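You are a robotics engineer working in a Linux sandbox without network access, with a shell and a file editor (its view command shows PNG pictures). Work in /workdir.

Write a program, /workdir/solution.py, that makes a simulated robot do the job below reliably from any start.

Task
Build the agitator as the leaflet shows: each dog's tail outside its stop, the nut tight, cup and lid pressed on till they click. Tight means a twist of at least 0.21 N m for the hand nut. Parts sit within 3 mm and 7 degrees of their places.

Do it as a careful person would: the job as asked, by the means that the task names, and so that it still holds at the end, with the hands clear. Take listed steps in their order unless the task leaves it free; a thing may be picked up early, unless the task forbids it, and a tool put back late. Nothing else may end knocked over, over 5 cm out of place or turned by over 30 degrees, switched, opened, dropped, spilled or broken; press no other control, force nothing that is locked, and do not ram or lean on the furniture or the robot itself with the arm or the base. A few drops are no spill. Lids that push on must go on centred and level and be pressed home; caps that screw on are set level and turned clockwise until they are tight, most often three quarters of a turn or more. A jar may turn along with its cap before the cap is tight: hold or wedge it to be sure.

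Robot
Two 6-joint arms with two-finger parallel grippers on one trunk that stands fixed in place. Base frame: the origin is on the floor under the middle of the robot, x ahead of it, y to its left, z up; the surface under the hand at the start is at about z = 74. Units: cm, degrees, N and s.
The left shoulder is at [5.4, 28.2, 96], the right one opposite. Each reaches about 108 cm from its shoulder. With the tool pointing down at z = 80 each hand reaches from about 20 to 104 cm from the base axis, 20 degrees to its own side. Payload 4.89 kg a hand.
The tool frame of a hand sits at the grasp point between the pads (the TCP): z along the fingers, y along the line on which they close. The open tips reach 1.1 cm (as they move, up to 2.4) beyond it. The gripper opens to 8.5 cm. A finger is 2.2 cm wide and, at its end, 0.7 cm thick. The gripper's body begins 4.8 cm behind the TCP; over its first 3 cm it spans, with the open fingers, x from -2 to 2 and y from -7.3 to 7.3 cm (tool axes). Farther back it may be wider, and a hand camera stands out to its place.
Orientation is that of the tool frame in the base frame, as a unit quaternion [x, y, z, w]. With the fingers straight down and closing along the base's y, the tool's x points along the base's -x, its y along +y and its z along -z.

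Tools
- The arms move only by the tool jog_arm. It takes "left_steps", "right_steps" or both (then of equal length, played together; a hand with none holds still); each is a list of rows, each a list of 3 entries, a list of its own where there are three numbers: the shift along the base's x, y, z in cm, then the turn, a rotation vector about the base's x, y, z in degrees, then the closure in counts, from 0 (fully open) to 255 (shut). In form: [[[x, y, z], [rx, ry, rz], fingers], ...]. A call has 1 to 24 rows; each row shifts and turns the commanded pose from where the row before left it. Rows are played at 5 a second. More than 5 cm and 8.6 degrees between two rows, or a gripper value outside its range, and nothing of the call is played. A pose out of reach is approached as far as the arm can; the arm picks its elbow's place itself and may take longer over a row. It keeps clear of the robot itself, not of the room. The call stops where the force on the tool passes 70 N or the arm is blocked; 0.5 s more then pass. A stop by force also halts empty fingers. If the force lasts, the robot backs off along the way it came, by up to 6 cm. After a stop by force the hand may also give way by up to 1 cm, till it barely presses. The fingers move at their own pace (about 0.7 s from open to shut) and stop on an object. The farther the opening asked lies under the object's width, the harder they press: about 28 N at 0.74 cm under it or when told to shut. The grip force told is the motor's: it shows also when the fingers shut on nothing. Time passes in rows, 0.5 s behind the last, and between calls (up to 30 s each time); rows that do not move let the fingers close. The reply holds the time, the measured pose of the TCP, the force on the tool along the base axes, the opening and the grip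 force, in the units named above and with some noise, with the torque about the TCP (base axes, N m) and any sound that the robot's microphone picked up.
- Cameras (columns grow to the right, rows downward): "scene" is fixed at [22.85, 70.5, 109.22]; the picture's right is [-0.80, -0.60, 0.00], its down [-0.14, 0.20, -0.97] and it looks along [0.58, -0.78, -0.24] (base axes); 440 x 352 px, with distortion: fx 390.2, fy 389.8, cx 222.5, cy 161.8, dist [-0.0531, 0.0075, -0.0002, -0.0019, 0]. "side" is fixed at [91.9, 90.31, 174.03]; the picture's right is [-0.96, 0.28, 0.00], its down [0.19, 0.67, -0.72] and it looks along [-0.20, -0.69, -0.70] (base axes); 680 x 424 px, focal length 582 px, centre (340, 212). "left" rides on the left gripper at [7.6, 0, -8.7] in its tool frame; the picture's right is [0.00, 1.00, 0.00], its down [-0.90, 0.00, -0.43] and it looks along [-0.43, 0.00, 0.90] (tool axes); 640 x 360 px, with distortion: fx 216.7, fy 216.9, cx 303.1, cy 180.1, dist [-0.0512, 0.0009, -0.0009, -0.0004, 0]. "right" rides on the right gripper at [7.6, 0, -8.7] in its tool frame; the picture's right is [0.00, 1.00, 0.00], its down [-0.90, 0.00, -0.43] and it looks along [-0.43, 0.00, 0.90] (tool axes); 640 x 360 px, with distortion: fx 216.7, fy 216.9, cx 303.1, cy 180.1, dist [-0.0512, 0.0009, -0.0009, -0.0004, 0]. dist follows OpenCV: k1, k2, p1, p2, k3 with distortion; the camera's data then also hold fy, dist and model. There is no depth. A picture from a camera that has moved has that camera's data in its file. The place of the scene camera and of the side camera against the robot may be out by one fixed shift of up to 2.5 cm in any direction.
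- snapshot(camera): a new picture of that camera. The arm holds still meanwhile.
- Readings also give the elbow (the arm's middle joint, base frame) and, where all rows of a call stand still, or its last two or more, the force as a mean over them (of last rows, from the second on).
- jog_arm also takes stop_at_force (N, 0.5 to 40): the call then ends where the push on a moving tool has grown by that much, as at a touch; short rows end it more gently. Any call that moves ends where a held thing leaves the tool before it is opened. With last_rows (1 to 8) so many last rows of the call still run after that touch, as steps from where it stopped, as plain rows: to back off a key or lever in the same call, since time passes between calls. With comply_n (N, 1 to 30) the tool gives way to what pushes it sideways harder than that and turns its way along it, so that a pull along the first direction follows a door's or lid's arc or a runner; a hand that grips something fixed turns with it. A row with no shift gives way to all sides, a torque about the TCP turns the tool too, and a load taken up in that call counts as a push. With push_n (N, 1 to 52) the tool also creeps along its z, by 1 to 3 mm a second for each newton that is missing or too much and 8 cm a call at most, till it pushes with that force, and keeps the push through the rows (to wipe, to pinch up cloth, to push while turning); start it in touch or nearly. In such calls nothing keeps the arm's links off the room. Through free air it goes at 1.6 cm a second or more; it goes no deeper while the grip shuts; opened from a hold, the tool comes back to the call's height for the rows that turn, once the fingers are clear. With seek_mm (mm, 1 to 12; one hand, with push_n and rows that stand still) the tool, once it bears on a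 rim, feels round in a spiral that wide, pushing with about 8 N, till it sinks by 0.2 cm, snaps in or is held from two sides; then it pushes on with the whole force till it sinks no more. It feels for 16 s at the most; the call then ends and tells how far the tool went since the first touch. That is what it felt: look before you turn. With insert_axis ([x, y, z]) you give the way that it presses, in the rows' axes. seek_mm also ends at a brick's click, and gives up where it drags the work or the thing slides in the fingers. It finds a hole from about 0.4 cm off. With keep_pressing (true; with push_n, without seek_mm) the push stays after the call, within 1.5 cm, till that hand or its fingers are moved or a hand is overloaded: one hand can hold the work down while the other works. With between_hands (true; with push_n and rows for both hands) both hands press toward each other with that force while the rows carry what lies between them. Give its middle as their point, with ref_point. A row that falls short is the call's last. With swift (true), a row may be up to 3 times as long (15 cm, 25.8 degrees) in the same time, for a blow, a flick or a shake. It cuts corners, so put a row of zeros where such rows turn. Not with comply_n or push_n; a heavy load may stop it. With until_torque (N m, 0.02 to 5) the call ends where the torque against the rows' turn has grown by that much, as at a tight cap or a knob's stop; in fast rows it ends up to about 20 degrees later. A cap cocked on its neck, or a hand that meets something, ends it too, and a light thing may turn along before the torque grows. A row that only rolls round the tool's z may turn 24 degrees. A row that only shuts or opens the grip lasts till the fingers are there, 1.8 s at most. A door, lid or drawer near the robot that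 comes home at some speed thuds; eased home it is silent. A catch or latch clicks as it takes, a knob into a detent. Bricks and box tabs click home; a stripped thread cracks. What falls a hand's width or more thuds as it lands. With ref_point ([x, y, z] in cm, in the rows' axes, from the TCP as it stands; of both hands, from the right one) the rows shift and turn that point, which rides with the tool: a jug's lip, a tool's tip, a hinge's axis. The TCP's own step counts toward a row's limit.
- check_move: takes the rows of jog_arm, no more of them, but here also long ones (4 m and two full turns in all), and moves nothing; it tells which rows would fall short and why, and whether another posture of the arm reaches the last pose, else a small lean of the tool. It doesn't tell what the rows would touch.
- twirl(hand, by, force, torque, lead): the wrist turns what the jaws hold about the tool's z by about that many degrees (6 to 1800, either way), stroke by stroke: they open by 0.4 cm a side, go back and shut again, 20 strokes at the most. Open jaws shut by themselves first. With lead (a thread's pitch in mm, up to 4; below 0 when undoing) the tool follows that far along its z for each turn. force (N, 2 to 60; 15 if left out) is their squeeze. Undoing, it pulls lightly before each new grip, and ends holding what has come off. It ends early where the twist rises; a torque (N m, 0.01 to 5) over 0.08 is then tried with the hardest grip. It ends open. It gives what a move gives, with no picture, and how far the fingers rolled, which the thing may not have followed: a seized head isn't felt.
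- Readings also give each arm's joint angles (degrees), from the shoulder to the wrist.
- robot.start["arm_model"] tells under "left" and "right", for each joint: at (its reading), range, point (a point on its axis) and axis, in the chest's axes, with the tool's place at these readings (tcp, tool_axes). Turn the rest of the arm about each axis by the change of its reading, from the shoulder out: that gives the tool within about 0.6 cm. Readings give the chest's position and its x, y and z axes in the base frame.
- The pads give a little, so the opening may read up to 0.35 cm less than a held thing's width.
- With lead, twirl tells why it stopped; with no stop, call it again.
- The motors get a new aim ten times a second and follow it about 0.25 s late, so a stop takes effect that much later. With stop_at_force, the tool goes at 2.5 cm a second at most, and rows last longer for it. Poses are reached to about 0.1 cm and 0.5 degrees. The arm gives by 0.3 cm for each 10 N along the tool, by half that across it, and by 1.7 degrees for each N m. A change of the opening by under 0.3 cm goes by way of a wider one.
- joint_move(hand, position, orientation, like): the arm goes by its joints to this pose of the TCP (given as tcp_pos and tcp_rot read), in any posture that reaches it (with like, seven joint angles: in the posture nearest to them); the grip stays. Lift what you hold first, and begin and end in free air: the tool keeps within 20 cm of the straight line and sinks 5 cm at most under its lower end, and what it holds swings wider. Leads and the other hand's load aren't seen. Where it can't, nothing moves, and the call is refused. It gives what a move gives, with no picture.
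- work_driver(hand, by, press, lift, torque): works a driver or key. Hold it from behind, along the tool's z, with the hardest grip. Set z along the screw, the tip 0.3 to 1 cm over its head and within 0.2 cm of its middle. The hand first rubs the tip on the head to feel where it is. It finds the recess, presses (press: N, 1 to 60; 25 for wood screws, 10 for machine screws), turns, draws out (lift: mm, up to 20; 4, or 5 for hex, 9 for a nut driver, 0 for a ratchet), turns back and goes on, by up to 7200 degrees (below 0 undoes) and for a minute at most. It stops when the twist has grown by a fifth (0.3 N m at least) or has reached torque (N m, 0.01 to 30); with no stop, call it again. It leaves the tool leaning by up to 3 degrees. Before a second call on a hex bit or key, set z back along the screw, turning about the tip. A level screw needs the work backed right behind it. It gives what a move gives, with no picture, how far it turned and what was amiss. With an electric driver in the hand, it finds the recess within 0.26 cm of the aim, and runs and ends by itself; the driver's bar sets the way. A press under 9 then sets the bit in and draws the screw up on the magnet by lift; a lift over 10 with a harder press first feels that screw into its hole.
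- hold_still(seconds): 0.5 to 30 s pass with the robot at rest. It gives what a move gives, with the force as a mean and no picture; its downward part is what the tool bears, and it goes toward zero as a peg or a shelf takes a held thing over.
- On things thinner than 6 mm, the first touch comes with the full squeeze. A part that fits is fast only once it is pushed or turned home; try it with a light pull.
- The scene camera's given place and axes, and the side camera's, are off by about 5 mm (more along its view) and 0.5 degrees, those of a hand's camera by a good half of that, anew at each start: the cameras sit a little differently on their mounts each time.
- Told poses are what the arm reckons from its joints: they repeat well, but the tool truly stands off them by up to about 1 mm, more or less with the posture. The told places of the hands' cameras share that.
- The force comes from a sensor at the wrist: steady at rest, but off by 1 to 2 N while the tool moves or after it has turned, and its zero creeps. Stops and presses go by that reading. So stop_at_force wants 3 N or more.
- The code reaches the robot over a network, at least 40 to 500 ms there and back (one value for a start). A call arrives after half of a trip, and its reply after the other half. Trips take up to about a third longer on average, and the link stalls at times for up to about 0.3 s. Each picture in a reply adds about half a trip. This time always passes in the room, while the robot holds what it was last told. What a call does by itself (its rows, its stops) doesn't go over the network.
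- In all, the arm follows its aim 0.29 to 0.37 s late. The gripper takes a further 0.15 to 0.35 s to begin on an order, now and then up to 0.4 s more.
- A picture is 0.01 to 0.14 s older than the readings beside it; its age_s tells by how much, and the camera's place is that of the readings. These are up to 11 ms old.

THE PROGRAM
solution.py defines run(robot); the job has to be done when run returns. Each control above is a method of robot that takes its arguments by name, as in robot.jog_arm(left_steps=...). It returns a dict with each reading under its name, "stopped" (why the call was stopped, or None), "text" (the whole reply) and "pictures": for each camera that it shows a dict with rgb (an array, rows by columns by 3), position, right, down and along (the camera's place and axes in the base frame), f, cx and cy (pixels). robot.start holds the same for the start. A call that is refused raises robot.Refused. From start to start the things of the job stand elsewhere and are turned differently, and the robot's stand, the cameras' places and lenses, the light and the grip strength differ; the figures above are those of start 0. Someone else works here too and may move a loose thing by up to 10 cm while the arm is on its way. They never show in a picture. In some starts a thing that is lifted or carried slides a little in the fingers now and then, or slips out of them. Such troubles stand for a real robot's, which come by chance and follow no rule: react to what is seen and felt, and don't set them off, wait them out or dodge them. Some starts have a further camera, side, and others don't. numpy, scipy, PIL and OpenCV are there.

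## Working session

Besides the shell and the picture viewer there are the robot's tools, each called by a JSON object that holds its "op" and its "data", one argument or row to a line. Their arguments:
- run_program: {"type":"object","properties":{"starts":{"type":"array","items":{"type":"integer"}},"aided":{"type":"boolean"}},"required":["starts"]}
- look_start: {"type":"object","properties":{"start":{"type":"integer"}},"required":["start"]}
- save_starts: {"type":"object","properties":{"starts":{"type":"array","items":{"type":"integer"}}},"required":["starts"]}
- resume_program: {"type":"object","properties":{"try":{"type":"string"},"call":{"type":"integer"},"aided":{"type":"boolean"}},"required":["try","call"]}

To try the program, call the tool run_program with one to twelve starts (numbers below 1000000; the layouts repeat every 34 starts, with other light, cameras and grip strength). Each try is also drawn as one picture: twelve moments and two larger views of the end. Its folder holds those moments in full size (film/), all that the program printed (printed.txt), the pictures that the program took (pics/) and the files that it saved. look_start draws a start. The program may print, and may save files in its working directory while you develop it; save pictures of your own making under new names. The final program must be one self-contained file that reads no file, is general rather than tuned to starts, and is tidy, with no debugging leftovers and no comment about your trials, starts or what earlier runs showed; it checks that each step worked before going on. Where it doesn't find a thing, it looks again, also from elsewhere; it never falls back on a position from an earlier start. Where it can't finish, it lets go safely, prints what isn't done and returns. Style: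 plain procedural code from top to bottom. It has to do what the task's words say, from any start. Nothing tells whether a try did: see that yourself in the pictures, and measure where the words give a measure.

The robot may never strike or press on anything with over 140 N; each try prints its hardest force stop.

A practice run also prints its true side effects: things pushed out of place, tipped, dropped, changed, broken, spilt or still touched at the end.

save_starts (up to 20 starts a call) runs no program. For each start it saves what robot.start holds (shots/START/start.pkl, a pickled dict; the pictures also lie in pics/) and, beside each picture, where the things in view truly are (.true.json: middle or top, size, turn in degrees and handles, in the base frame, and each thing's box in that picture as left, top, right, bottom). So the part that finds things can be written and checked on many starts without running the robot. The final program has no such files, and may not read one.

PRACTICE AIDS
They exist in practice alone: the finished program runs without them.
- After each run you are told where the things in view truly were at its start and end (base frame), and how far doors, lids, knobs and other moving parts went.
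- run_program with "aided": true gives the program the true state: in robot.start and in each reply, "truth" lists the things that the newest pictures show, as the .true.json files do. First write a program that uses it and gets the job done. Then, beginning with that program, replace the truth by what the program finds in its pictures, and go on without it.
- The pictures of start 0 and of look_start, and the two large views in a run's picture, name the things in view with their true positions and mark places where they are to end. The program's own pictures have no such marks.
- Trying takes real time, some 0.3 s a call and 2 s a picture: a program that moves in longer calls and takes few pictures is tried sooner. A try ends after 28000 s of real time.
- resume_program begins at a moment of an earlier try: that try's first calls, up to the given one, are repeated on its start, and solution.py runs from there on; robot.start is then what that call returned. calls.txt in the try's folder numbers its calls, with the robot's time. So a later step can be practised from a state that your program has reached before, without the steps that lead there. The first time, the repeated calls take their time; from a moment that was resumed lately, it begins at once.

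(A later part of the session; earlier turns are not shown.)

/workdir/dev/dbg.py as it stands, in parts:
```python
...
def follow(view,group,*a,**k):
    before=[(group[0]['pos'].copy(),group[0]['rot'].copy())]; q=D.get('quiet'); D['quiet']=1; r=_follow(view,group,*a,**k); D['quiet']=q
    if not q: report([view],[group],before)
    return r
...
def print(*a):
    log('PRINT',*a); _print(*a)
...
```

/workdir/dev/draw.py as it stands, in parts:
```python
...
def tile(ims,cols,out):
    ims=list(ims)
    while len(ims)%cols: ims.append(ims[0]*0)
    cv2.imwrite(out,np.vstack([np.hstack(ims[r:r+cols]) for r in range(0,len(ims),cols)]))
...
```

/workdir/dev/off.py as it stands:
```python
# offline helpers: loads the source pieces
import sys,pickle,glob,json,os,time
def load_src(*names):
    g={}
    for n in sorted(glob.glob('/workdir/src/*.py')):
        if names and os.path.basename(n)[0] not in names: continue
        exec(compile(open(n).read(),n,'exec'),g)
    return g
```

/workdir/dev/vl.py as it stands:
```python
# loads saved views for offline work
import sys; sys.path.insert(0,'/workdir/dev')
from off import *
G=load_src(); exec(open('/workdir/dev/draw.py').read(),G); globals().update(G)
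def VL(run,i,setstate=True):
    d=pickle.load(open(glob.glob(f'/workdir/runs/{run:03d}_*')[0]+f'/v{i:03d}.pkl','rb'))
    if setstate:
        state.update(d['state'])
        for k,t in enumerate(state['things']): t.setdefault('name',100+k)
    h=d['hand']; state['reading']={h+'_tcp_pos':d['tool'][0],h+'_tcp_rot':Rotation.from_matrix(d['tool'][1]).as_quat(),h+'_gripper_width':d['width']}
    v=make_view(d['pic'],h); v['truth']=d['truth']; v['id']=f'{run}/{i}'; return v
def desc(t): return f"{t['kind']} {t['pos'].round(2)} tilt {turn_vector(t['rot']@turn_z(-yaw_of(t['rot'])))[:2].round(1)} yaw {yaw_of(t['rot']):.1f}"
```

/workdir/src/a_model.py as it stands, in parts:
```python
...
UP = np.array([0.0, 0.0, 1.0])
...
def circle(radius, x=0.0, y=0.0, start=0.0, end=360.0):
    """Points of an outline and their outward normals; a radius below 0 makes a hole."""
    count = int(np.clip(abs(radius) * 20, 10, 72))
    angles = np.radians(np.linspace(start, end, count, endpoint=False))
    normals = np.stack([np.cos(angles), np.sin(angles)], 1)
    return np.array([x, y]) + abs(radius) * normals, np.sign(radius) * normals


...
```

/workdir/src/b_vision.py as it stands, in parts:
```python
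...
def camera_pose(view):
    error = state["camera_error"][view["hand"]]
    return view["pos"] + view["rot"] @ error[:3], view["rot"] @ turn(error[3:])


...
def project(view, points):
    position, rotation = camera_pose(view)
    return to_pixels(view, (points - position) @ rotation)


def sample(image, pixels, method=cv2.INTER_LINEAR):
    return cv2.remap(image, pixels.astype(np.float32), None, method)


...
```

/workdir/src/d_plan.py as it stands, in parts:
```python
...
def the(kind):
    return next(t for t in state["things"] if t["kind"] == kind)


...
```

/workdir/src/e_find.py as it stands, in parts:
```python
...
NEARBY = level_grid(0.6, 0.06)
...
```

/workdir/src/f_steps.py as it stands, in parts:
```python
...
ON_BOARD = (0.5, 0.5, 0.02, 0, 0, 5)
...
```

```bash
cd /workdir && grep -n "fit .* cam\|PLAN\|PRINT" runs/019_start32/log.txt | cut -c1-220 | head -30; grep -n "fit .* cam " runs/019_start8/log.txt | cut -c1-200 | head -20; grep -n "noise" runs/019_start*/log.txt | awk -F: '!s[$1]++' | cut -c1-150
```

```text
54:[ 33   57.6] PLAN {'cost': np.float64(1.130176874432873), 'hand': 'left', 'way': (None, 0, 0, 5.76), 'lean': 0, 'pick': np.float64(93.64492236293972), 'put': np.float64(39.22161277487776), 'target': 0}
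93:[ 55  103.8] PLAN {'cost': 6.196153961782919, 'hand': 'left', 'way': (None, 0, -4.15, 0.5), 'lean': -20, 'pick': np.float64(64.75444391463222), 'put': np.float64(39.255044786465554), 'target': 0}
107:[ 64  117.6] PRINT auger: the auger slipped out of the fingers
149:[ 89  157.6] PLAN {'cost': 6.199955763854817, 'hand': 'left', 'way': (None, 0, -4.15, 0.5), 'lean': -20, 'pick': np.float64(64.53357779748401), 'put': np.float64(39.20904778091624), 'target': 0}
193:[116  215.5] PLAN {'cost': 0.4995745981321317, 'hand': 'left', 'way': (0, 0, 0, 2.1), 'lean': 0, 'pick': np.float64(8.894493559956121), 'put': np.float64(44.42799085169024), 'target': 0}
197:[118  220.3] fit 045 cam table by [0.12, -0.06, -0.0] [0.0, 0.0, 0.5] at [72.03, 25.1, 74.82] [0.0, 0.0] 9.4 agree [0.61, 255.0]  err [-0.07, -0.1, -0.08] 0.4 tilt 0
200:[120  221.6] fit 046 cam table by [-0.0, 0.0, -0.04] [0.0, 0.0, -0.0] at [72.03, 25.1, 74.78] [0.0, 0.0] 9.4 agree [0.45, 224.0]  err [-0.07, -0.1, -0.12] 0.4 tilt 0
203:[122  225.3] PRINT cam: the fingers met something over the cam
245:[147  269.0] PLAN {'cost': 0.4946176717475264, 'hand': 'left', 'way': (0, 0, 0, 2.1), 'lean': 0, 'pick': np.float64(8.905999390625373), 'put': np.float64(44.14965390544091), 'target': 0}
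249:[149  289.2] fit 059 cam table by [0.08, -0.07, -0.0] [0.0, 0.0, 0.3] at [72.02, 25.06, 74.81] [0.0, 0.0] 9.2 agree [0.64, 255.0]  err [-0.08, -0.04, -0.09] 0.2 tilt 0
252:[151  290.6] fit 060 cam table by [0.01, -0.0, -0.04] [0.0, 0.0, -0.0] at [72.03, 25.06, 74.78] [0.0, 0.0] 9.2 agree [0.5, 219.0]  err [-0.07, -0.04, -0.12] 0.2 tilt 0
254:[152  293.3] PRINT cam: the fingers met something over the cam
296:[177  335.8] PLAN {'cost': 0.4960151945279401, 'hand': 'left', 'way': (0, 0, 0, 2.1), 'lean': 0, 'pick': np.float64(8.948892727588124), 'put': np.float64(44.06859343279922), 'target': 0}
301:[180  355.3] fit 073 cam table by [0.03, -0.05, 0.0] [0.0, 0.0, -0.1] at [72.04, 25.0, 74.82] [0.0, 0.0] 8.9 agree [0.65, 256.0]  err [-0.06, -0.1, -0.08] -0.1 tilt 0
304:[182  356.6] fit 074 cam table by [-0.01, -0.01, -0.01] [0.0, 0.0, -0.1] at [72.04, 25.0, 74.81] [0.0, 0.0] 8.8 agree [0.5, 220.0]  err [-0.06, -0.1, -0.09] -0.2 tilt 0
306:[183  359.3] PRINT cam: the fingers met something over the cam
348:[208  402.4] PLAN {'cost': 0.491860243686443, 'hand': 'left', 'way': (0, 0, 0, 2.1), 'lean': 0, 'pick': np.float64(8.852706508605861), 'put': np.float64(44.069884639981446), 'target': 0}
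352:[210  420.6] fit 087 cam table by [0.06, -0.09, -0.0] [0.0, 0.0, 0.7] at [72.04, 24.92, 74.81] [0.0, 0.0] 9.5 agree [0.63, 255.0]  err [-0.06, -0.08, -0.09] 0.5 tilt 0
355:[212  422.0] fit 088 cam table by [0.02, 0.01, -0.04] [0.0, 0.0, -0.2] at [72.06, 24.93, 74.78] [0.0, 0.0] 9.4 agree [0.51, 218.0]  err [-0.04, -0.07, -0.12] 0.4 tilt 0
357:[213  424.8] PRINT cam: the fingers met something over the cam
399:[238  468.7] PLAN {'cost': 0.15450914020605785, 'hand': 'left', 'way': (0, 0, 0, 2.1), 'lean': 0, 'pick': np.float64(10.363033637910501), 'put': np.float64(44.15330398639706), 'target': 0}
403:[240  486.6] fit 101 cam table by [0.08, 0.22, -0.0] [0.0, 0.0, 0.2] at [59.59, 37.91, 74.82] [0.0, 0.0] 10.5 agree [0.44, 257.0]  err [0.19, 0.01, 0.12] -1.5 tilt 16
406:[242  488.0] fit 102 cam table by [0.0, -0.02, 0.05] [0.0, 0.0, 0.4] at [59.59, 37.88, 74.87] [0.0, 0.0] 10.9 agree [0.36, 222.0]  err [0.19, -0.02, 0.17] -1.1 tilt 16
408:[243  489.9] PRINT cam: the fingers met something over the cam
450:[268  530.8] PLAN {'cost': 0.23393338894706886, 'hand': 'left', 'way': (0, 0, 0, 2.1), 'lean': 0, 'pick': np.float64(6.196166950201967), 'put': np.float64(43.92868239857366), 'target': 0}
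454:[270  549.3] fit 115 cam table by [0.1, 0.26, 0.0] [0.0, 0.0, 1.3] at [59.54, 37.73, 74.82] [0.0, 0.0] 7.5 agree [0.45, 252.0]  err [0.14, -0.07, 0.12] -1.5 tilt 15
457:[272  550.7] fit 116 cam table by [-0.0, -0.0, 0.07] [0.0, 0.0, -0.1] at [59.53, 37.73, 74.89] [0.0, 0.0] 7.4 agree [0.4, 223.0]  err [0.13, -0.07, 0.19] -1.6 tilt 15
460:[274  553.9] PRINT cam: the fingers met something over the cam
501:[299  596.5] PLAN {'cost': 0.29788801473950355, 'hand': 'left', 'way': (0, 0, 0, 2.1), 'lean': 0, 'pick': np.float64(4.237893658882844), 'put': np.float64(44.081680716597944), 'target': 0}
505:[301  614.0] fit 129 cam table by [0.16, 0.15, 0.0] [0.0, 0.0, 1.6] at [59.49, 37.61, 74.82] [0.0, 0.0] 5.9 agree [0.45, 256.0]  err [0.19, -0.09, 0.12] -1.1 tilt 15
140:[ 83  165.8] fit 030 cam table by [0.05, 0.02, 0.0] [0.0, 0.0, 0.5] at [79.33, -27.09, 74.81] [0.0, 0.0] 3.6 agree [0.59, 269.0]  err [0.03, 0.11, -0.09] 0.6 tilt 0
143:[ 85  167.3] fit 031 cam table by [-0.01, 0.0, 0.02] [0.0, 0.0, -0.3] at [79.32, -27.09, 74.83] [0.0, 0.0] 3.3 agree [0.49, 255.0]  err [0.02, 0.11, -0.07] 0.3 tilt 0
148:[ 89  173.3] fit 032 cam hand by [0.03, 0.08, 0.01] [0.3, -0.1, 1.0] at [79.35, -27.02, 75.56] [0.1, 0.1] 4.1 agree [0.41, 182.0]  err [0.05, 0.18, -0.04] 1.1 tilt 0
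152:[ 91  177.3] fit 033 cam hand by [0.1, 0.12, -0.02] [0.4, 0.1, 0.8] at [86.46, -7.1, 100.07] [0.1, -0.1] 3.8 agree [0.44, 180.0]  err [0.06, 0.2, -0.03] 0.8 tilt 0
157:[ 94  181.6] fit 034 cam hand by [0.06, 0.08, 0.01] [0.2, 0.5, 1.3] at [86.71, -7.18, 95.7] [-0.1, 0.3] 3.9 agree [0.41, 163.0]  err [0.01, 0.12, -0.0] 0.9 tilt 0
168:[101  192.1] fit 036 cam built by [-0.05, 0.04, 0.03] [0.0, 0.0, -1.7] at [86.59, -7.09, 93.9] [0.0, 0.0] 1.6 agree [0.38, 212.0]  err [-0.01, 0.11, -0.0] -0.4 tilt 0
190:[112  210.6] fit 040 cam built by [-0.0, 0.03, -0.0] [0.0, 0.0, -0.7] at [86.62, -7.07, 93.89] [0.0, 0.0] 2.4 agree [0.59, 212.0]  err [0.02, 0.13, -0.01] 0.4 tilt 0
196:[115  215.0] fit 041 cam built by [0.01, 0.0, -0.01] [0.0, 0.0, 0.2] at [86.67, -7.11, 93.86] [0.0, 0.0] 2.6 agree [0.57, 100.0]  err [0.07, 0.09, -0.04] 0.6 tilt 0
232:[135  246.3] fit 047 cam built by [-0.01, 0.0, 0.0] [0.0, 0.0, -0.6] at [86.55, -7.18, 93.94] [0.0, 0.0] 2.1 agree [0.63, 212.0]  err [-0.05, 0.02, 0.04] 0.1 tilt 0
238:[138  250.8] fit 048 cam built by [-0.01, 0.03, 0.01] [0.0, 0.0, 0.6] at [86.53, -7.14, 93.93] [0.0, 0.0] 2.7 agree [0.59, 85.0]  err [-0.07, 0.06, 0.03] 0.7 tilt 0
271:[155  281.1] fit 054 cam built by [-0.02, -0.02, 0.0] [0.0, 0.0, 0.2] at [86.6, -7.12, 93.91] [0.0, 0.0] 2.5 agree [0.51, 186.0]  err [-0.0, 0.18, 0.01] -0.5 tilt 0
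277:[158  286.4] fit 055 cam built by [-0.02, -0.02, -0.01] [0.0, 0.0, -0.4] at [86.6, -7.14, 93.87] [0.0, 0.0] 2.0 agree [0.49, 113.0]  err [-0.0, 0.16, -0.03] -1.0 tilt 0
311:[176  316.7] fit 061 cam built by [0.01, 0.0, 0.01] [0.0, 0.0, 0.0] at [86.6, -7.17, 93.9] [0.0, 0.0] 3.0 agree [0.47, 198.0]  err [-0.0, 0.23, 0.0] 0.0 tilt 0
317:[179  321.2] fit 062 cam built by [0.02, 0.0, 0.0] [0.0, 0.0, 0.1] at [86.64, -7.19, 93.91] [0.0, 0.0] 3.0 agree [0.45, 174.0]  err [0.04, 0.21, 0.01] 0.0 tilt 0
runs/019_start1/log.txt:3:[  1    0.0] look 001 left noise 1.19 mount [7.69, -0.06, -8.6]
runs/019_start14/log.txt:3:[  1    0.0] look 001 left noise 2.26 mount [7.67, -0.05, -8.61]
runs/019_start18/log.txt:3:[  1    0.0] look 001 left noise 2.14 mount [7.61, -0.13, -8.54]
runs/019_start19/log.txt:3:[  1    0.0] look 001 left noise 1.07 mount [7.64, 0.1, -8.59]
runs/019_start24/log.txt:3:[  1    0.0] look 001 left noise 1.51 mount [7.72, -0.03, -8.59]
runs/019_start32/log.txt:3:[  1    0.0] look 001 left noise 1.17 mount [7.68, -0.11, -8.59]
runs/019_start5/log.txt:3:[  1    0.0] look 001 left noise 1.5 mount [7.57, -0.06, -8.61]
runs/019_start8/log.txt:3:[  1    0.0] look 001 left noise 1.19 mount [7.69, 0.09, -8.59]
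```

```bash
cd /workdir && sed -i "s#def VL(run,i,setstate=True):#def VL(run,i,setstate=True,start=''):#; s#glob.glob(f'/workdir/runs/{run:03d}_\*')\[0\]#sorted(glob.glob(f'/workdir/runs/{run:03d}_start{start}' if start!='' else f'/workdir/runs/{run:03d}_*'))[0]#" dev/vl.py && cat > dev/t12.py <<'E'
from vl import *
ims=[]
for st,i in ((32,45),(32,46),(8,30),(8,31),(8,40),(19,0)):
    if not i: continue
    v=VL(19,i,start=st); cam=the('cam')
    if cam['place']=='table': follow(v,[cam],NEARBY,ON_BOARD)
    u=project(v,cam['pos'][None]+0.5*UP)[0].astype(int)
    im=v['lens']['rgb'][max(0,u[1]-65):u[1]+65,u[0]-75:u[0]+75,::-1].astype(np.float32)
    im=(255*np.clip(im/np.percentile(im,99),0,1)**.8).astype(np.uint8)
    ims.append(cv2.resize(im,(600,520),interpolation=cv2.INTER_CUBIC))
    s=np.arange(-4,4,.02); x,y=np.meshgrid(s,-s)
    print(st,i,desc(cam),((camera_pose(v)[0]-cam['pos'])@cam['rot']).round(1))
    for z in (0.9,):
        P=cam['pos']+np.dstack([x,y,0*x+z])@cam['rot'].T
        im=sample(v['lens']['rgb'].astype(np.float32),project(v,P),cv2.INTER_CUBIC)[...,::-1]
        im=(255*np.clip(im/np.percentile(im,97),0,1)**.8).astype(np.uint8)
tile(ims,3,'/tmp/a.png')
E
cd dev && python t12.py
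```

```text
32 45 cam [72.03 25.1  74.82] tilt [0. 0.] yaw 9.4 [-7.6  0.2 17.9]
32 46 cam [71.99 25.08 74.82] tilt [0. 0.] yaw 8.4 [-7.7  0.  14. ]
8 30 cam [ 79.33 -27.09  74.81] tilt [0. 0.] yaw 3.6 [-9.5  0.4 15.7]
8 31 cam [ 79.33 -27.08  74.81] tilt [0. 0.] yaw 2.6 [-9.5  0.3 11.9]
8 40 cam [86.64 -7.13 93.87] tilt [0. 0.] yaw 3.2 [-11.5   3.4  16.4]
```

View /tmp/a.png

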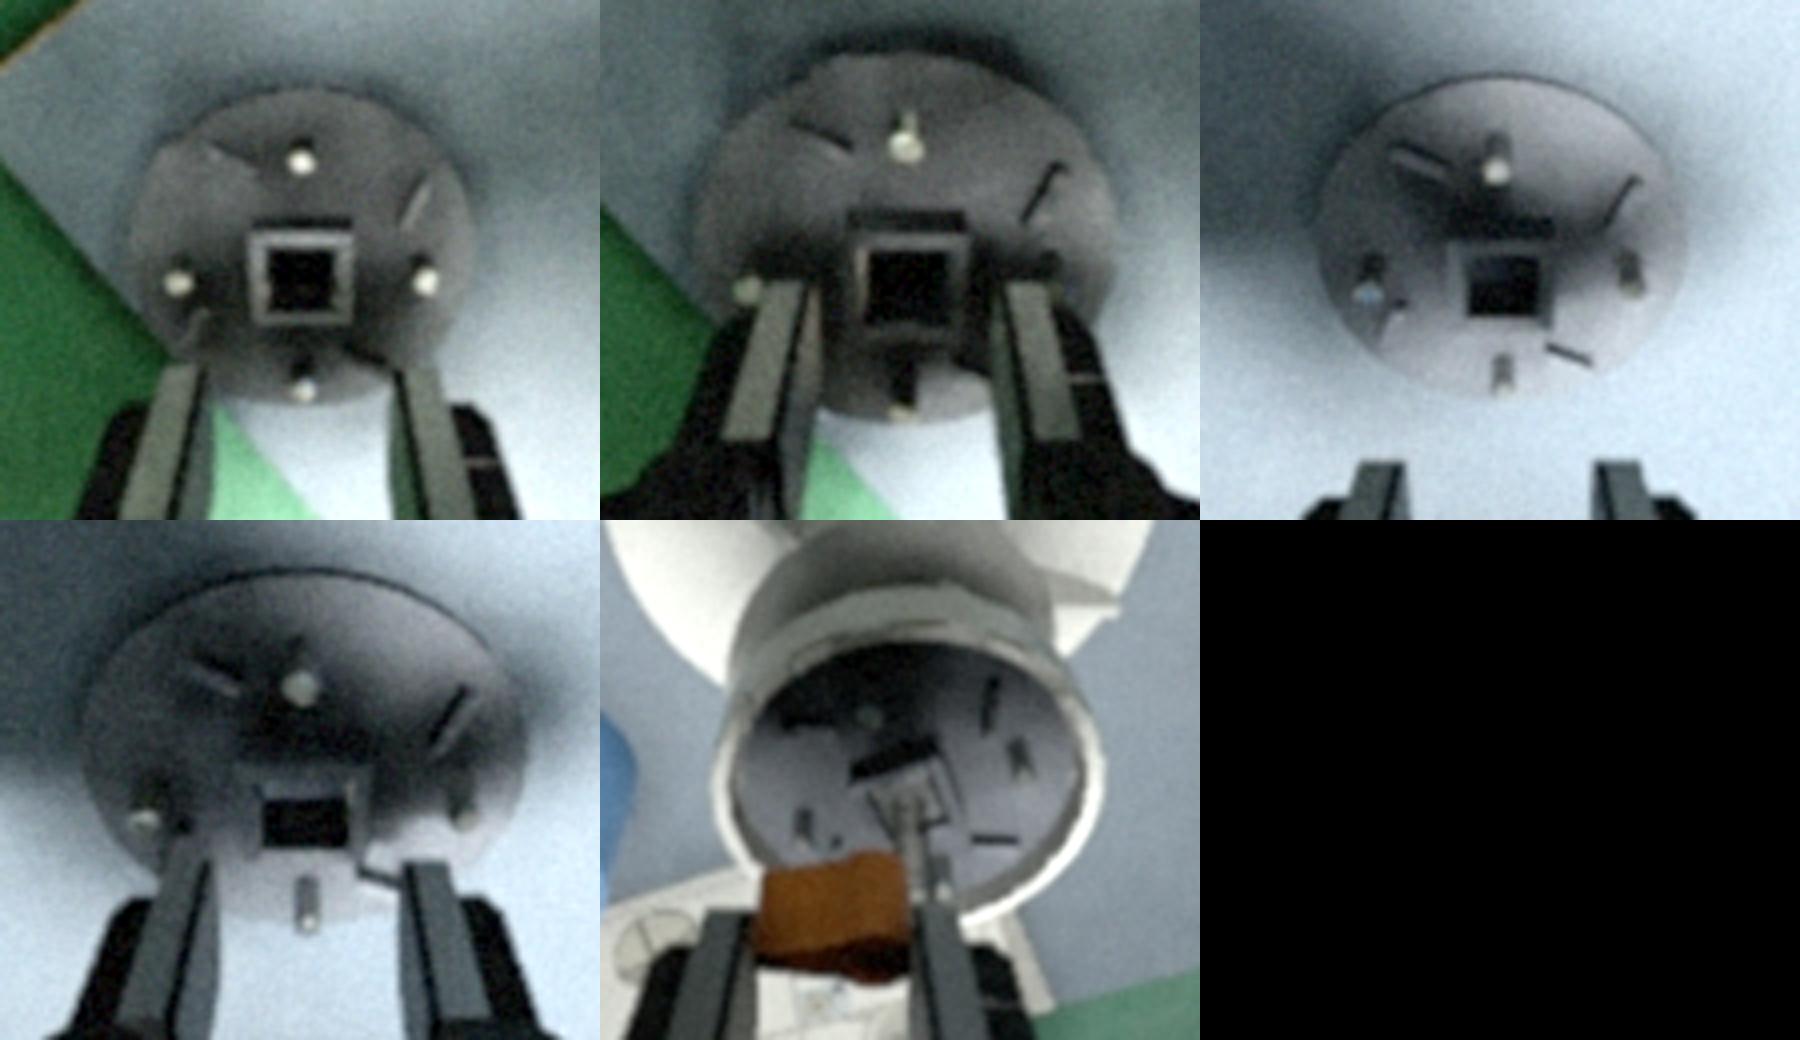

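```bash
cd /workdir && cat > dev/t12.py <<'E'
from vl import *
ims=[]
for st,i in ((32,45),(32,46),(8,30),(8,31)):
    v=VL(19,i,start=st); cam=the('cam')
    if cam['place']=='table': follow(v,[cam],NEARBY,ON_BOARD)
    s=np.arange(-4,4,.02); x,y=np.meshgrid(s,-s)
    print(st,i,desc(cam),((camera_pose(v)[0]-cam['pos'])@cam['rot']).round(1))
    for z in (0.4,0.7,1.0):
        P=cam['pos']+np.dstack([x,y,0*x+z])@cam['rot'].T
        im=sample(v['lens']['rgb'].astype(np.float32),project(v,P),cv2.INTER_CUBIC)[...,::-1]
        im=np.ascontiguousarray((255*np.clip(im/np.percentile(im[60:340,60:340],97),0,1)**.8).astype(np.uint8))
        for a in range(-3,4):
            for b in range(-3,4): cv2.circle(im,(200+50*a,200+50*b),1,(0,0,255),-1)
        ims.append(im)
ims=[ims[3*a+b] for b in range(3) for a in range(4)]
tile(ims,4,'/tmp/a.png')
E
cd dev && python t12.py
```

```text
32 45 cam [72.03 25.1  74.82] tilt [0. 0.] yaw 9.4 [-7.6  0.2 17.9]
32 46 cam [71.99 25.08 74.82] tilt [0. 0.] yaw 8.4 [-7.7  0.  14. ]
8 30 cam [ 79.33 -27.09  74.81] tilt [0. 0.] yaw 3.6 [-9.5  0.4 15.7]
8 31 cam [ 79.33 -27.08  74.81] tilt [0. 0.] yaw 2.6 [-9.5  0.3 11.9]
```

View /tmp/a.png

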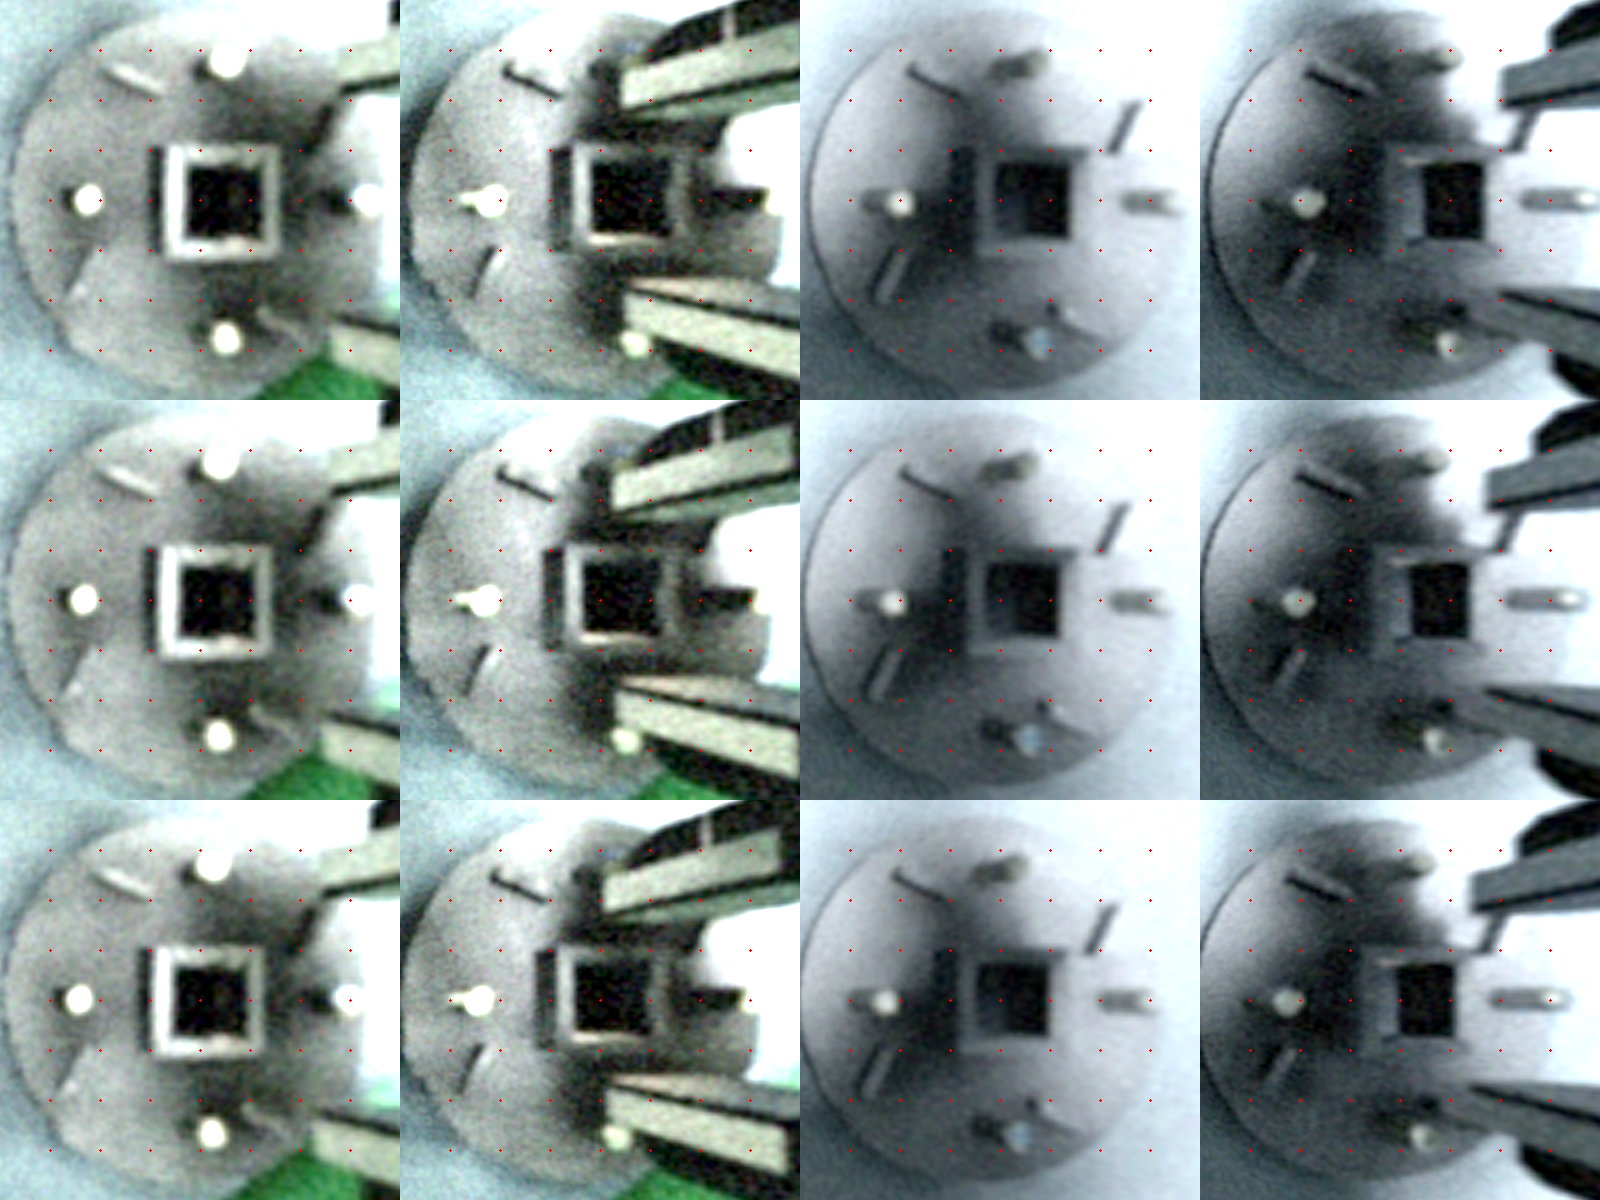

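```bash
cd /workdir && sed -n 194,206p runs/019_start32/log.txt | cut -c1-330; sed -n 250,257p runs/019_start32/log.txt | cut -c1-330; sed -n 354,362p runs/019_start32/log.txt | cut -c1-330; grep -n -A14 "CHECKPOINT cam1" runs/019_start1/log.txt | cut -c1-300
```

```text
[116  215.5] NOTE l0/0
[117  220.3]    jog_arm l 18 [22.03, -41.16, -17.76] [7.8, -18.5, -30.7] 173  -> [72.01, 25.16, 83.85] F [0.2, 0.0, -1.1] T [-0.02, 0.0, 0.03] w 2.69 0.1  
[118  220.3] look 045 left noise 1.06 mount [7.68, -0.06, -8.58]
[118  220.3] fit 045 cam table by [0.12, -0.06, -0.0] [0.0, 0.0, 0.5] at [72.03, 25.1, 74.82] [0.0, 0.0] 9.4 agree [0.61, 255.0]  err [-0.07, -0.1, -0.08] 0.4 tilt 0
[119  221.6]    jog_arm l 1 [0.02, -0.06, -3.79] [-0.2, -0.4, 0.6] 173  -> [72.01, 25.18, 80.02] F [0.2, 0.2, -0.7] T [-0.05, 0.01, 0.02] w 2.69 0.1  
[120  221.6] look 046 left noise 1.06 mount [7.71, -0.09, -8.61]
[120  221.6] fit 046 cam table by [-0.0, 0.0, -0.04] [0.0, 0.0, -0.0] at [72.03, 25.1, 74.78] [0.0, 0.0] 9.4 agree [0.45, 224.0]  err [-0.07, -0.1, -0.12] 0.4 tilt 0
[121  222.9]    jog_arm l 1 [0.02, -0.08, -0.0] [-0.1, 0.3, 0.1] 173  -> [72.04, 25.09, 80.07] F [0.3, 0.0, -1.0] T [-0.02, 0.04, 0.02] w 2.69 0.1  
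[122  225.3]    jog_arm l 8 [0.0, 0.0, -2.25] [0.0, 0.0, 0.0] 173 {'stop_at_force': 6} -> [72.03, 25.09, 78.25] F [-0.1, 0.1, 1.1] T [-0.01, -0.01, 0.01] w 2.69 0.0 STOP stopped in row 8 (left hand): the force on the tool changed by as much as was asked; the commanded pose now lies on the row's line, as far along as the tool got
[122  225.3] PRINT cam: the fingers met something over the cam
[123  227.0]    jog_arm l 2 [0.0, 0.0, 0.0] [0.0, 0.0, 0.0] 158  -> [72.03, 25.09, 78.25] F [-0.1, -0.3, 0.4] T [0.04, -0.03, 0.01] w 3.2 0.1  
[123  227.0] NOTE S1@123
[124  232.2]    jog_arm l 22 [-35.62, 45.26, 25.57] [0.3, -0.1, 33.7] 158  -> [36.47, 70.37, 103.74] F [0.5, 0.3, 1.1] T [-0.02, 0.05, -0.05] w 3.2 0.2  
[150  290.6]    jog_arm l 1 [0.06, -0.05, -3.86] [-0.2, -0.1, 0.2] 173  -> [72.03, 25.05, 80.1] F [-0.3, -0.3, 0.1] T [0.06, -0.06, 0.01] w 2.69 0.0  
[151  290.6] look 060 left noise 1.05 mount [7.71, -0.06, -8.58]
[151  290.6] fit 060 cam table by [0.01, -0.0, -0.04] [0.0, 0.0, -0.0] at [72.03, 25.06, 74.78] [0.0, 0.0] 9.2 agree [0.5, 219.0]  err [-0.07, -0.04, -0.12] 0.2 tilt 0
[152  293.3]    jog_arm l 8 [0.0, 0.0, -2.28] [0.0, 0.0, 0.0] 173 {'stop_at_force': 6} -> [72.06, 25.06, 78.28] F [-0.3, 0.4, 0.6] T [-0.02, -0.03, -0.01] w 2.69 0.1 STOP stopped in row 8 (left hand): the force on the tool changed by as much as was asked; the commanded pose now lies on the row's line, as far along as the tool go
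[152  293.3] PRINT cam: the fingers met something over the cam
[153  294.8]    jog_arm l 2 [0.0, 0.0, 0.0] [0.0, 0.0, 0.0] 158  -> [72.06, 25.06, 78.28] F [-0.4, -0.1, -0.2] T [0.01, -0.07, 0.01] w 3.2 0.2  
[153  294.8] NOTE S2@153
[154  299.6]    jog_arm l 20 [-32.91, 37.29, 25.54] [0.3, -0.2, 22.5] 158  -> [39.19, 62.34, 103.85] F [0.4, 0.2, 0.3] T [-0.03, 0.06, -0.04] w 3.2 0.0  
[212  422.0] look 088 left noise 1.09 mount [7.66, -0.01, -8.57]
[212  422.0] fit 088 cam table by [0.02, 0.01, -0.04] [0.0, 0.0, -0.2] at [72.06, 24.93, 74.78] [0.0, 0.0] 9.4 agree [0.51, 218.0]  err [-0.04, -0.07, -0.12] 0.4 tilt 0
[213  424.8]    jog_arm l 8 [0.0, 0.0, -2.3] [0.0, 0.0, 0.0] 173 {'stop_at_force': 6} -> [72.03, 24.96, 78.28] F [-0.3, 0.6, 0.3] T [-0.1, -0.02, 0.0] w 2.72 0.0 STOP stopped in row 8 (left hand): the force on the tool changed by as much as was asked; the commanded pose now lies on the row's line, as far along as the tool got 
[213  424.8] PRINT cam: the fingers met something over the cam
[214  426.2]    jog_arm l 2 [0.0, 0.0, 0.0] [0.0, 0.0, 0.0] 157  -> [72.03, 24.96, 78.28] F [0.0, 0.3, -0.7] T [-0.05, 0.01, -0.01] w 3.26 0.0  
[214  426.2] NOTE S4@214
[215  431.4]    jog_arm l 22 [-39.32, 42.32, 25.54] [0.1, 0.1, 33.8] 157  -> [32.67, 67.19, 103.72] F [1.4, 1.2, 1.0] T [-0.18, 0.19, -0.05] w 3.33 0.0  {'heard': 'thud'}
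[216  431.4] look 089 left noise 1.24 mount [7.71, -0.09, -8.61]
[217  434.1]    jog_arm l 8 [13.07, -9.0, 0.1] [13.8, -26.1, -31.2] 157  -> [45.79, 58.25, 103.86] F [-0.2, 1.3, -0.2] T [-0.2, -0.06, -0.14] w 3.33 0.1  
129:[ 77  159.3] CHECKPOINT cam1
130-[ 77  159.3] NOTE | 77:cam
131-[ 77  159.3] PLAN {'cost': 7.512281081534914, 'hand': 'right', 'way': (0, 0, 0, 2.1), 'lean': 20, 'pick': np.float64(-36.00096015123044), 'put': np.float64(0.8839665304380648), 'target': 0}
132-[ 77  159.3] NOTE r20/8
133-[ 78  164.2]    jog_arm l 17 [-34.96, 50.83, 9.65] [-2.7, 24.6, 30.5] 224  -> [50.07, 55.4, 111.04] F [0.1, -1.9, -1.9] T [0.31, 0.01, -0.01] w 1.0 0.0  
134-[ 79  167.8]    jog_arm r 14 [20.38, -3.42, -27.01] [-4.3, -19.2, -46.2] 173  -> [71.66, -37.14, 84.17] F [-0.8, 1.9, -0.2] T [-0.3, -0.19, -0.07] w 2.73 0.0  
135-[ 80  167.8] look 030 right noise 0.96 mount [7.55, -0.04, -8.65]
136-[ 80  167.8] fit 030 cam table by [0.07, -0.02, 0.01] [0.0, 0.0, 0.8] at [72.01, -37.37, 74.84] [0.0, 0.0] -35.2 agree [0.74, 271.0]  err [0.11, -0.07, -0.06] 0.8 tilt 0
137-[ 81  169.4]    jog_arm r 1 [0.13, -0.07, -3.86] [0.1, -0.0, 1.0] 173  -> [71.77, -37.31, 80.33] F [-1.4, 2.4, 0.0] T [-0.36, -0.23, -0.06] w 2.73 0.2  
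138-[ 82  169.4] look 031 right noise 0.94 mount [7.62, 0.02, -8.58]
139-[ 82  169.4] fit 031 cam table by [-0.03, 0.06, 0.08] [0.0, 0.0, -0.2] at [71.97, -37.31, 74.92] [0.0, 0.0] -35.4 agree [0.68, 258.0]  err [0.07, -0.01, 0.02] 0.6 tilt 0
140-[ 83  170.9]    jog_arm r 1 [-0.02, 0.15, 0.06] [-0.1, -0.0, -0.2] 173  -> [71.78, -37.15, 80.26] F [-0.6, 1.6, -0.6] T [-0.27, -0.14, -0.09] w 2.73 0.0  
141-[ 84  173.2]    jog_arm r 7 [0.0, 0.0, -2.07] [0.0, 0.0, 0.0] 173 {'stop_at_force': 6} -> [71.81, -37.17, 78.42] F [-0.2, 0.3, 4.6] T [0.0, 0.02, 0.0] w 2.73 0.0  
142-[ 85  175.2]    jog_arm r 2 [0.0, 0.0, 0.0] [0.0, 0.0, 0.0] 255  -> [71.81, -37.13, 78.41] F [-0.5, 0.8, 5.5] T [-0.02, 0.05, 0.01] w 2.08 39.5  
143-[ 86  176.7]    jog_arm r 3 [0.0, 0.0, 1.0] [0.0, 0.0, 0.0] 255  -> [71.79, -37.15, 79.21] F [-0.4, 0.0, -0.2] T [0.02, -0.07, 0.0] w 2.08 40.2  
```

```bash
cd /workdir && for s in 1 5 8 14 18 19 24; do echo "== $s"; grep -A16 "CHECKPOINT cam1" runs/019_start$s/log.txt | grep "NOTE [lr]\|stop_at_force\|fit .* cam table\|255  ->" | cut -c1-220 | head -6; done
```

```text
== 1
[ 77  159.3] NOTE r20/8
[ 80  167.8] fit 030 cam table by [0.07, -0.02, 0.01] [0.0, 0.0, 0.8] at [72.01, -37.37, 74.84] [0.0, 0.0] -35.2 agree [0.74, 271.0]  err [0.11, -0.07, -0.06] 0.8 tilt 0
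[ 82  169.4] fit 031 cam table by [-0.03, 0.06, 0.08] [0.0, 0.0, -0.2] at [71.97, -37.31, 74.92] [0.0, 0.0] -35.4 agree [0.68, 258.0]  err [0.07, -0.01, 0.02] 0.6 tilt 0
[ 84  173.2]    jog_arm r 7 [0.0, 0.0, -2.07] [0.0, 0.0, 0.0] 173 {'stop_at_force': 6} -> [71.81, -37.17, 78.42] F [-0.2, 0.3, 4.6] T [0.0, 0.02, 0.0] w 2.73 0.0  
[ 85  175.2]    jog_arm r 2 [0.0, 0.0, 0.0] [0.0, 0.0, 0.0] 255  -> [71.81, -37.13, 78.41] F [-0.5, 0.8, 5.5] T [-0.02, 0.05, 0.01] w 2.08 39.5  
[ 86  176.7]    jog_arm r 3 [0.0, 0.0, 1.0] [0.0, 0.0, 0.0] 255  -> [71.79, -37.15, 79.21] F [-0.4, 0.0, -0.2] T [0.02, -0.07, 0.0] w 2.08 40.2  
== 5
[ 78  145.4] NOTE r5/3
[ 80  148.8] fit 030 cam table by [0.03, 0.04, -0.0] [0.0, 0.0, -0.5] at [77.86, -35.84, 74.83] [0.0, 0.0] 10.7 agree [0.48, 264.0]  err [0.06, 0.06, -0.07] -0.3 tilt 0
[ 82  150.1] fit 031 cam table by [-0.01, -0.01, 0.02] [0.0, 0.0, -0.3] at [77.85, -35.86, 74.85] [0.0, 0.0] 10.4 agree [0.44, 230.0]  err [0.05, 0.04, -0.05] -0.6 tilt 0
[ 83  152.8]    jog_arm r 8 [0.0, 0.0, -2.13] [0.0, 0.0, 0.0] 173 {'stop_at_force': 6} -> [77.81, -35.79, 78.25] F [0.7, 0.6, 0.5] T [-0.07, 0.06, -0.01] w 2.81 0.1 STOP stopped in row 8 (right hand): the force on the to
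[ 84  154.4]    jog_arm r 2 [0.0, 0.0, 0.0] [0.0, 0.0, 0.0] 255  -> [77.8, -35.79, 78.29] F [0.2, 0.9, 0.0] T [-0.09, 0.05, -0.01] w 2.08 21.5  
[ 85  155.8]    jog_arm r 3 [0.0, 0.0, 1.0] [0.0, 0.0, 0.0] 255  -> [77.82, -35.81, 79.23] F [-0.2, 0.5, -1.0] T [-0.05, -0.04, -0.03] w 2.08 20.3  
== 8
[ 80  157.1] NOTE r15/5
[ 83  165.8] fit 030 cam table by [0.05, 0.02, 0.0] [0.0, 0.0, 0.5] at [79.33, -27.09, 74.81] [0.0, 0.0] 3.6 agree [0.59, 269.0]  err [0.03, 0.11, -0.09] 0.6 tilt 0
[ 85  167.3] fit 031 cam table by [-0.01, 0.0, 0.02] [0.0, 0.0, -0.3] at [79.32, -27.09, 74.83] [0.0, 0.0] 3.3 agree [0.49, 255.0]  err [0.02, 0.11, -0.07] 0.3 tilt 0
[ 86  170.2]    jog_arm r 8 [0.0, 0.0, -2.2] [0.0, 0.0, 0.0] 173 {'stop_at_force': 6} -> [79.11, -27.1, 78.26] F [-0.7, -0.3, 4.3] T [0.1, 0.0, 0.01] w 2.68 1.0  
[ 87  171.8]    jog_arm r 2 [0.0, 0.0, 0.0] [0.0, 0.0, 0.0] 255  -> [79.12, -27.09, 78.26] F [-1.8, 0.1, 6.0] T [0.07, -0.06, 0.02] w 2.08 24.1  
[ 88  173.3]    jog_arm r 3 [0.0, 0.0, 1.0] [0.0, 0.0, 0.0] 255  -> [79.13, -27.09, 78.98] F [-0.1, 0.2, -0.9] T [-0.02, -0.04, -0.02] w 2.08 25.1  
== 14
[ 78  141.4] NOTE r10/4
[ 81  148.8] fit 030 cam table by [0.06, -0.05, -0.0] [0.0, 0.0, -0.2] at [69.17, -44.5, 74.85] [0.0, 0.0] -32.8 agree [0.76, 270.0]  err [0.07, -0.0, -0.05] 0.2 tilt 0
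[ 83  150.0] fit 031 cam table by [0.03, 0.0, 0.04] [0.0, 0.0, -0.2] at [69.2, -44.5, 74.89] [0.0, 0.0] -33.0 agree [0.7, 247.0]  err [0.1, -0.0, -0.01] 0.0 tilt 0
[ 84  152.9]    jog_arm r 8 [0.0, 0.0, -2.19] [0.0, 0.0, 0.0] 173 {'stop_at_force': 6} -> [69.04, -44.44, 78.3] F [0.4, 0.3, 1.7] T [-0.03, 0.06, 0.0] w 2.69 0.0 STOP stopped in row 8 (right hand): the force on the tool 
[ 85  154.7]    jog_arm r 2 [0.0, 0.0, 0.0] [0.0, 0.0, 0.0] 255  -> [69.04, -44.44, 78.31] F [-0.1, 0.4, 0.7] T [-0.03, 0.04, 0.01] w 2.08 39.9  
[ 86  156.0]    jog_arm r 3 [0.0, 0.0, 1.0] [0.0, 0.0, 0.0] 255  -> [69.05, -44.42, 79.25] F [-0.4, 0.2, -0.1] T [-0.01, -0.05, -0.01] w 2.08 39.8  
== 18
[ 77  145.2] NOTE l20/8
[ 79  149.2] fit 030 cam table by [0.02, -0.04, -0.0] [0.0, 0.0, 0.0] at [71.43, -18.98, 74.88] [0.0, 0.0] 29.7 agree [0.46, 268.0]  err [0.13, 0.02, -0.02] -0.3 tilt 0
[ 81  150.5] fit 031 cam table by [0.01, -0.04, -0.04] [0.0, 0.0, -0.4] at [71.44, -19.02, 74.84] [0.0, 0.0] 29.3 agree [0.42, 258.0]  err [0.14, -0.02, -0.06] -0.7 tilt 0
[ 83  154.0]    jog_arm l 8 [0.0, 0.0, -2.19] [0.0, 0.0, 0.0] 173 {'stop_at_force': 6} -> [71.35, -18.83, 78.36] F [-0.4, 1.0, 4.9] T [0.02, 0.01, 0.02] w 2.67 0.0  
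[ 84  155.6]    jog_arm l 2 [0.0, 0.0, 0.0] [0.0, 0.0, 0.0] 255  -> [71.39, -18.82, 78.34] F [0.3, 0.5, 4.9] T [0.06, 0.0, -0.01] w 2.08 26.6  
[ 85  156.9]    jog_arm l 3 [0.0, 0.0, 1.0] [0.0, 0.0, 0.0] 255  -> [71.33, -18.76, 79.1] F [0.9, 0.1, -0.5] T [-0.01, 0.1, -0.04] w 2.08 26.8  
== 19
[ 77  164.1] NOTE l25/11
[ 79  168.7] fit 030 cam table by [0.1, 0.26, -0.0] [0.0, 0.0, 0.2] at [75.52, -18.99, 74.79] [0.0, 0.0] -17.9 agree [0.71, 272.0]  err [0.02, 0.21, -0.11] 0.1 tilt 0
[ 81  170.5] fit 031 cam table by [0.02, 0.0, -0.04] [0.0, 0.0, 0.1] at [75.55, -18.99, 74.75] [0.0, 0.0] -17.8 agree [0.64, 265.0]  err [0.05, 0.21, -0.15] 0.2 tilt 0
[ 83  174.7]    jog_arm l 7 [0.0, 0.0, -2.09] [0.0, 0.0, 0.0] 173 {'stop_at_force': 6} -> [75.25, -18.87, 78.3] F [-0.6, 0.3, 4.5] T [0.17, 0.0, 0.01] w 2.72 0.8  
[ 84  176.5]    jog_arm l 2 [0.0, 0.0, 0.0] [0.0, 0.0, 0.0] 255  -> [75.26, -18.87, 78.25] F [0.0, 0.5, 4.2] T [0.12, 0.01, 0.01] w 2.08 32.7  
[ 85  178.1]    jog_arm l 3 [0.0, 0.0, 1.0] [0.0, 0.0, 0.0] 255  -> [75.25, -18.85, 78.97] F [0.2, 0.1, -1.1] T [-0.02, -0.02, -0.02] w 2.08 33.1  
== 24
[ 76  146.6] NOTE r20/8
[ 79  155.2] fit 030 cam table by [0.1, -0.11, 0.0] [0.0, 0.0, 0.0] at [82.22, -51.17, 74.87] [0.0, 0.0] 29.2 agree [0.59, 271.0]  err [0.12, -0.07, -0.03] 0.2 tilt 0
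[ 81  156.4] fit 031 cam table by [-0.0, 0.02, 0.03] [0.0, 0.0, 0.1] at [82.22, -51.15, 74.9] [0.0, 0.0] 29.3 agree [0.5, 259.0]  err [0.12, -0.05, -0.0] 0.3 tilt 0
[ 83  160.0]    jog_arm r 8 [0.0, 0.0, -2.21] [0.0, 0.0, 0.0] 173 {'stop_at_force': 6} -> [82.1, -50.87, 78.36] F [-1.2, -0.4, 5.0] T [0.07, -0.02, 0.03] w 2.75 0.0  
[ 84  161.6]    jog_arm r 2 [0.0, 0.0, 0.0] [0.0, 0.0, 0.0] 255  -> [82.14, -50.83, 78.32] F [0.9, -0.2, 3.9] T [0.16, -0.12, -0.01] w 2.07 23.4  
[ 85  163.1]    jog_arm r 3 [0.0, 0.0, 1.0] [0.0, 0.0, 0.0] 255  -> [82.04, -50.89, 79.11] F [0.1, 0.0, -0.4] T [0.01, 0.02, -0.01] w 2.07 23.3  
```

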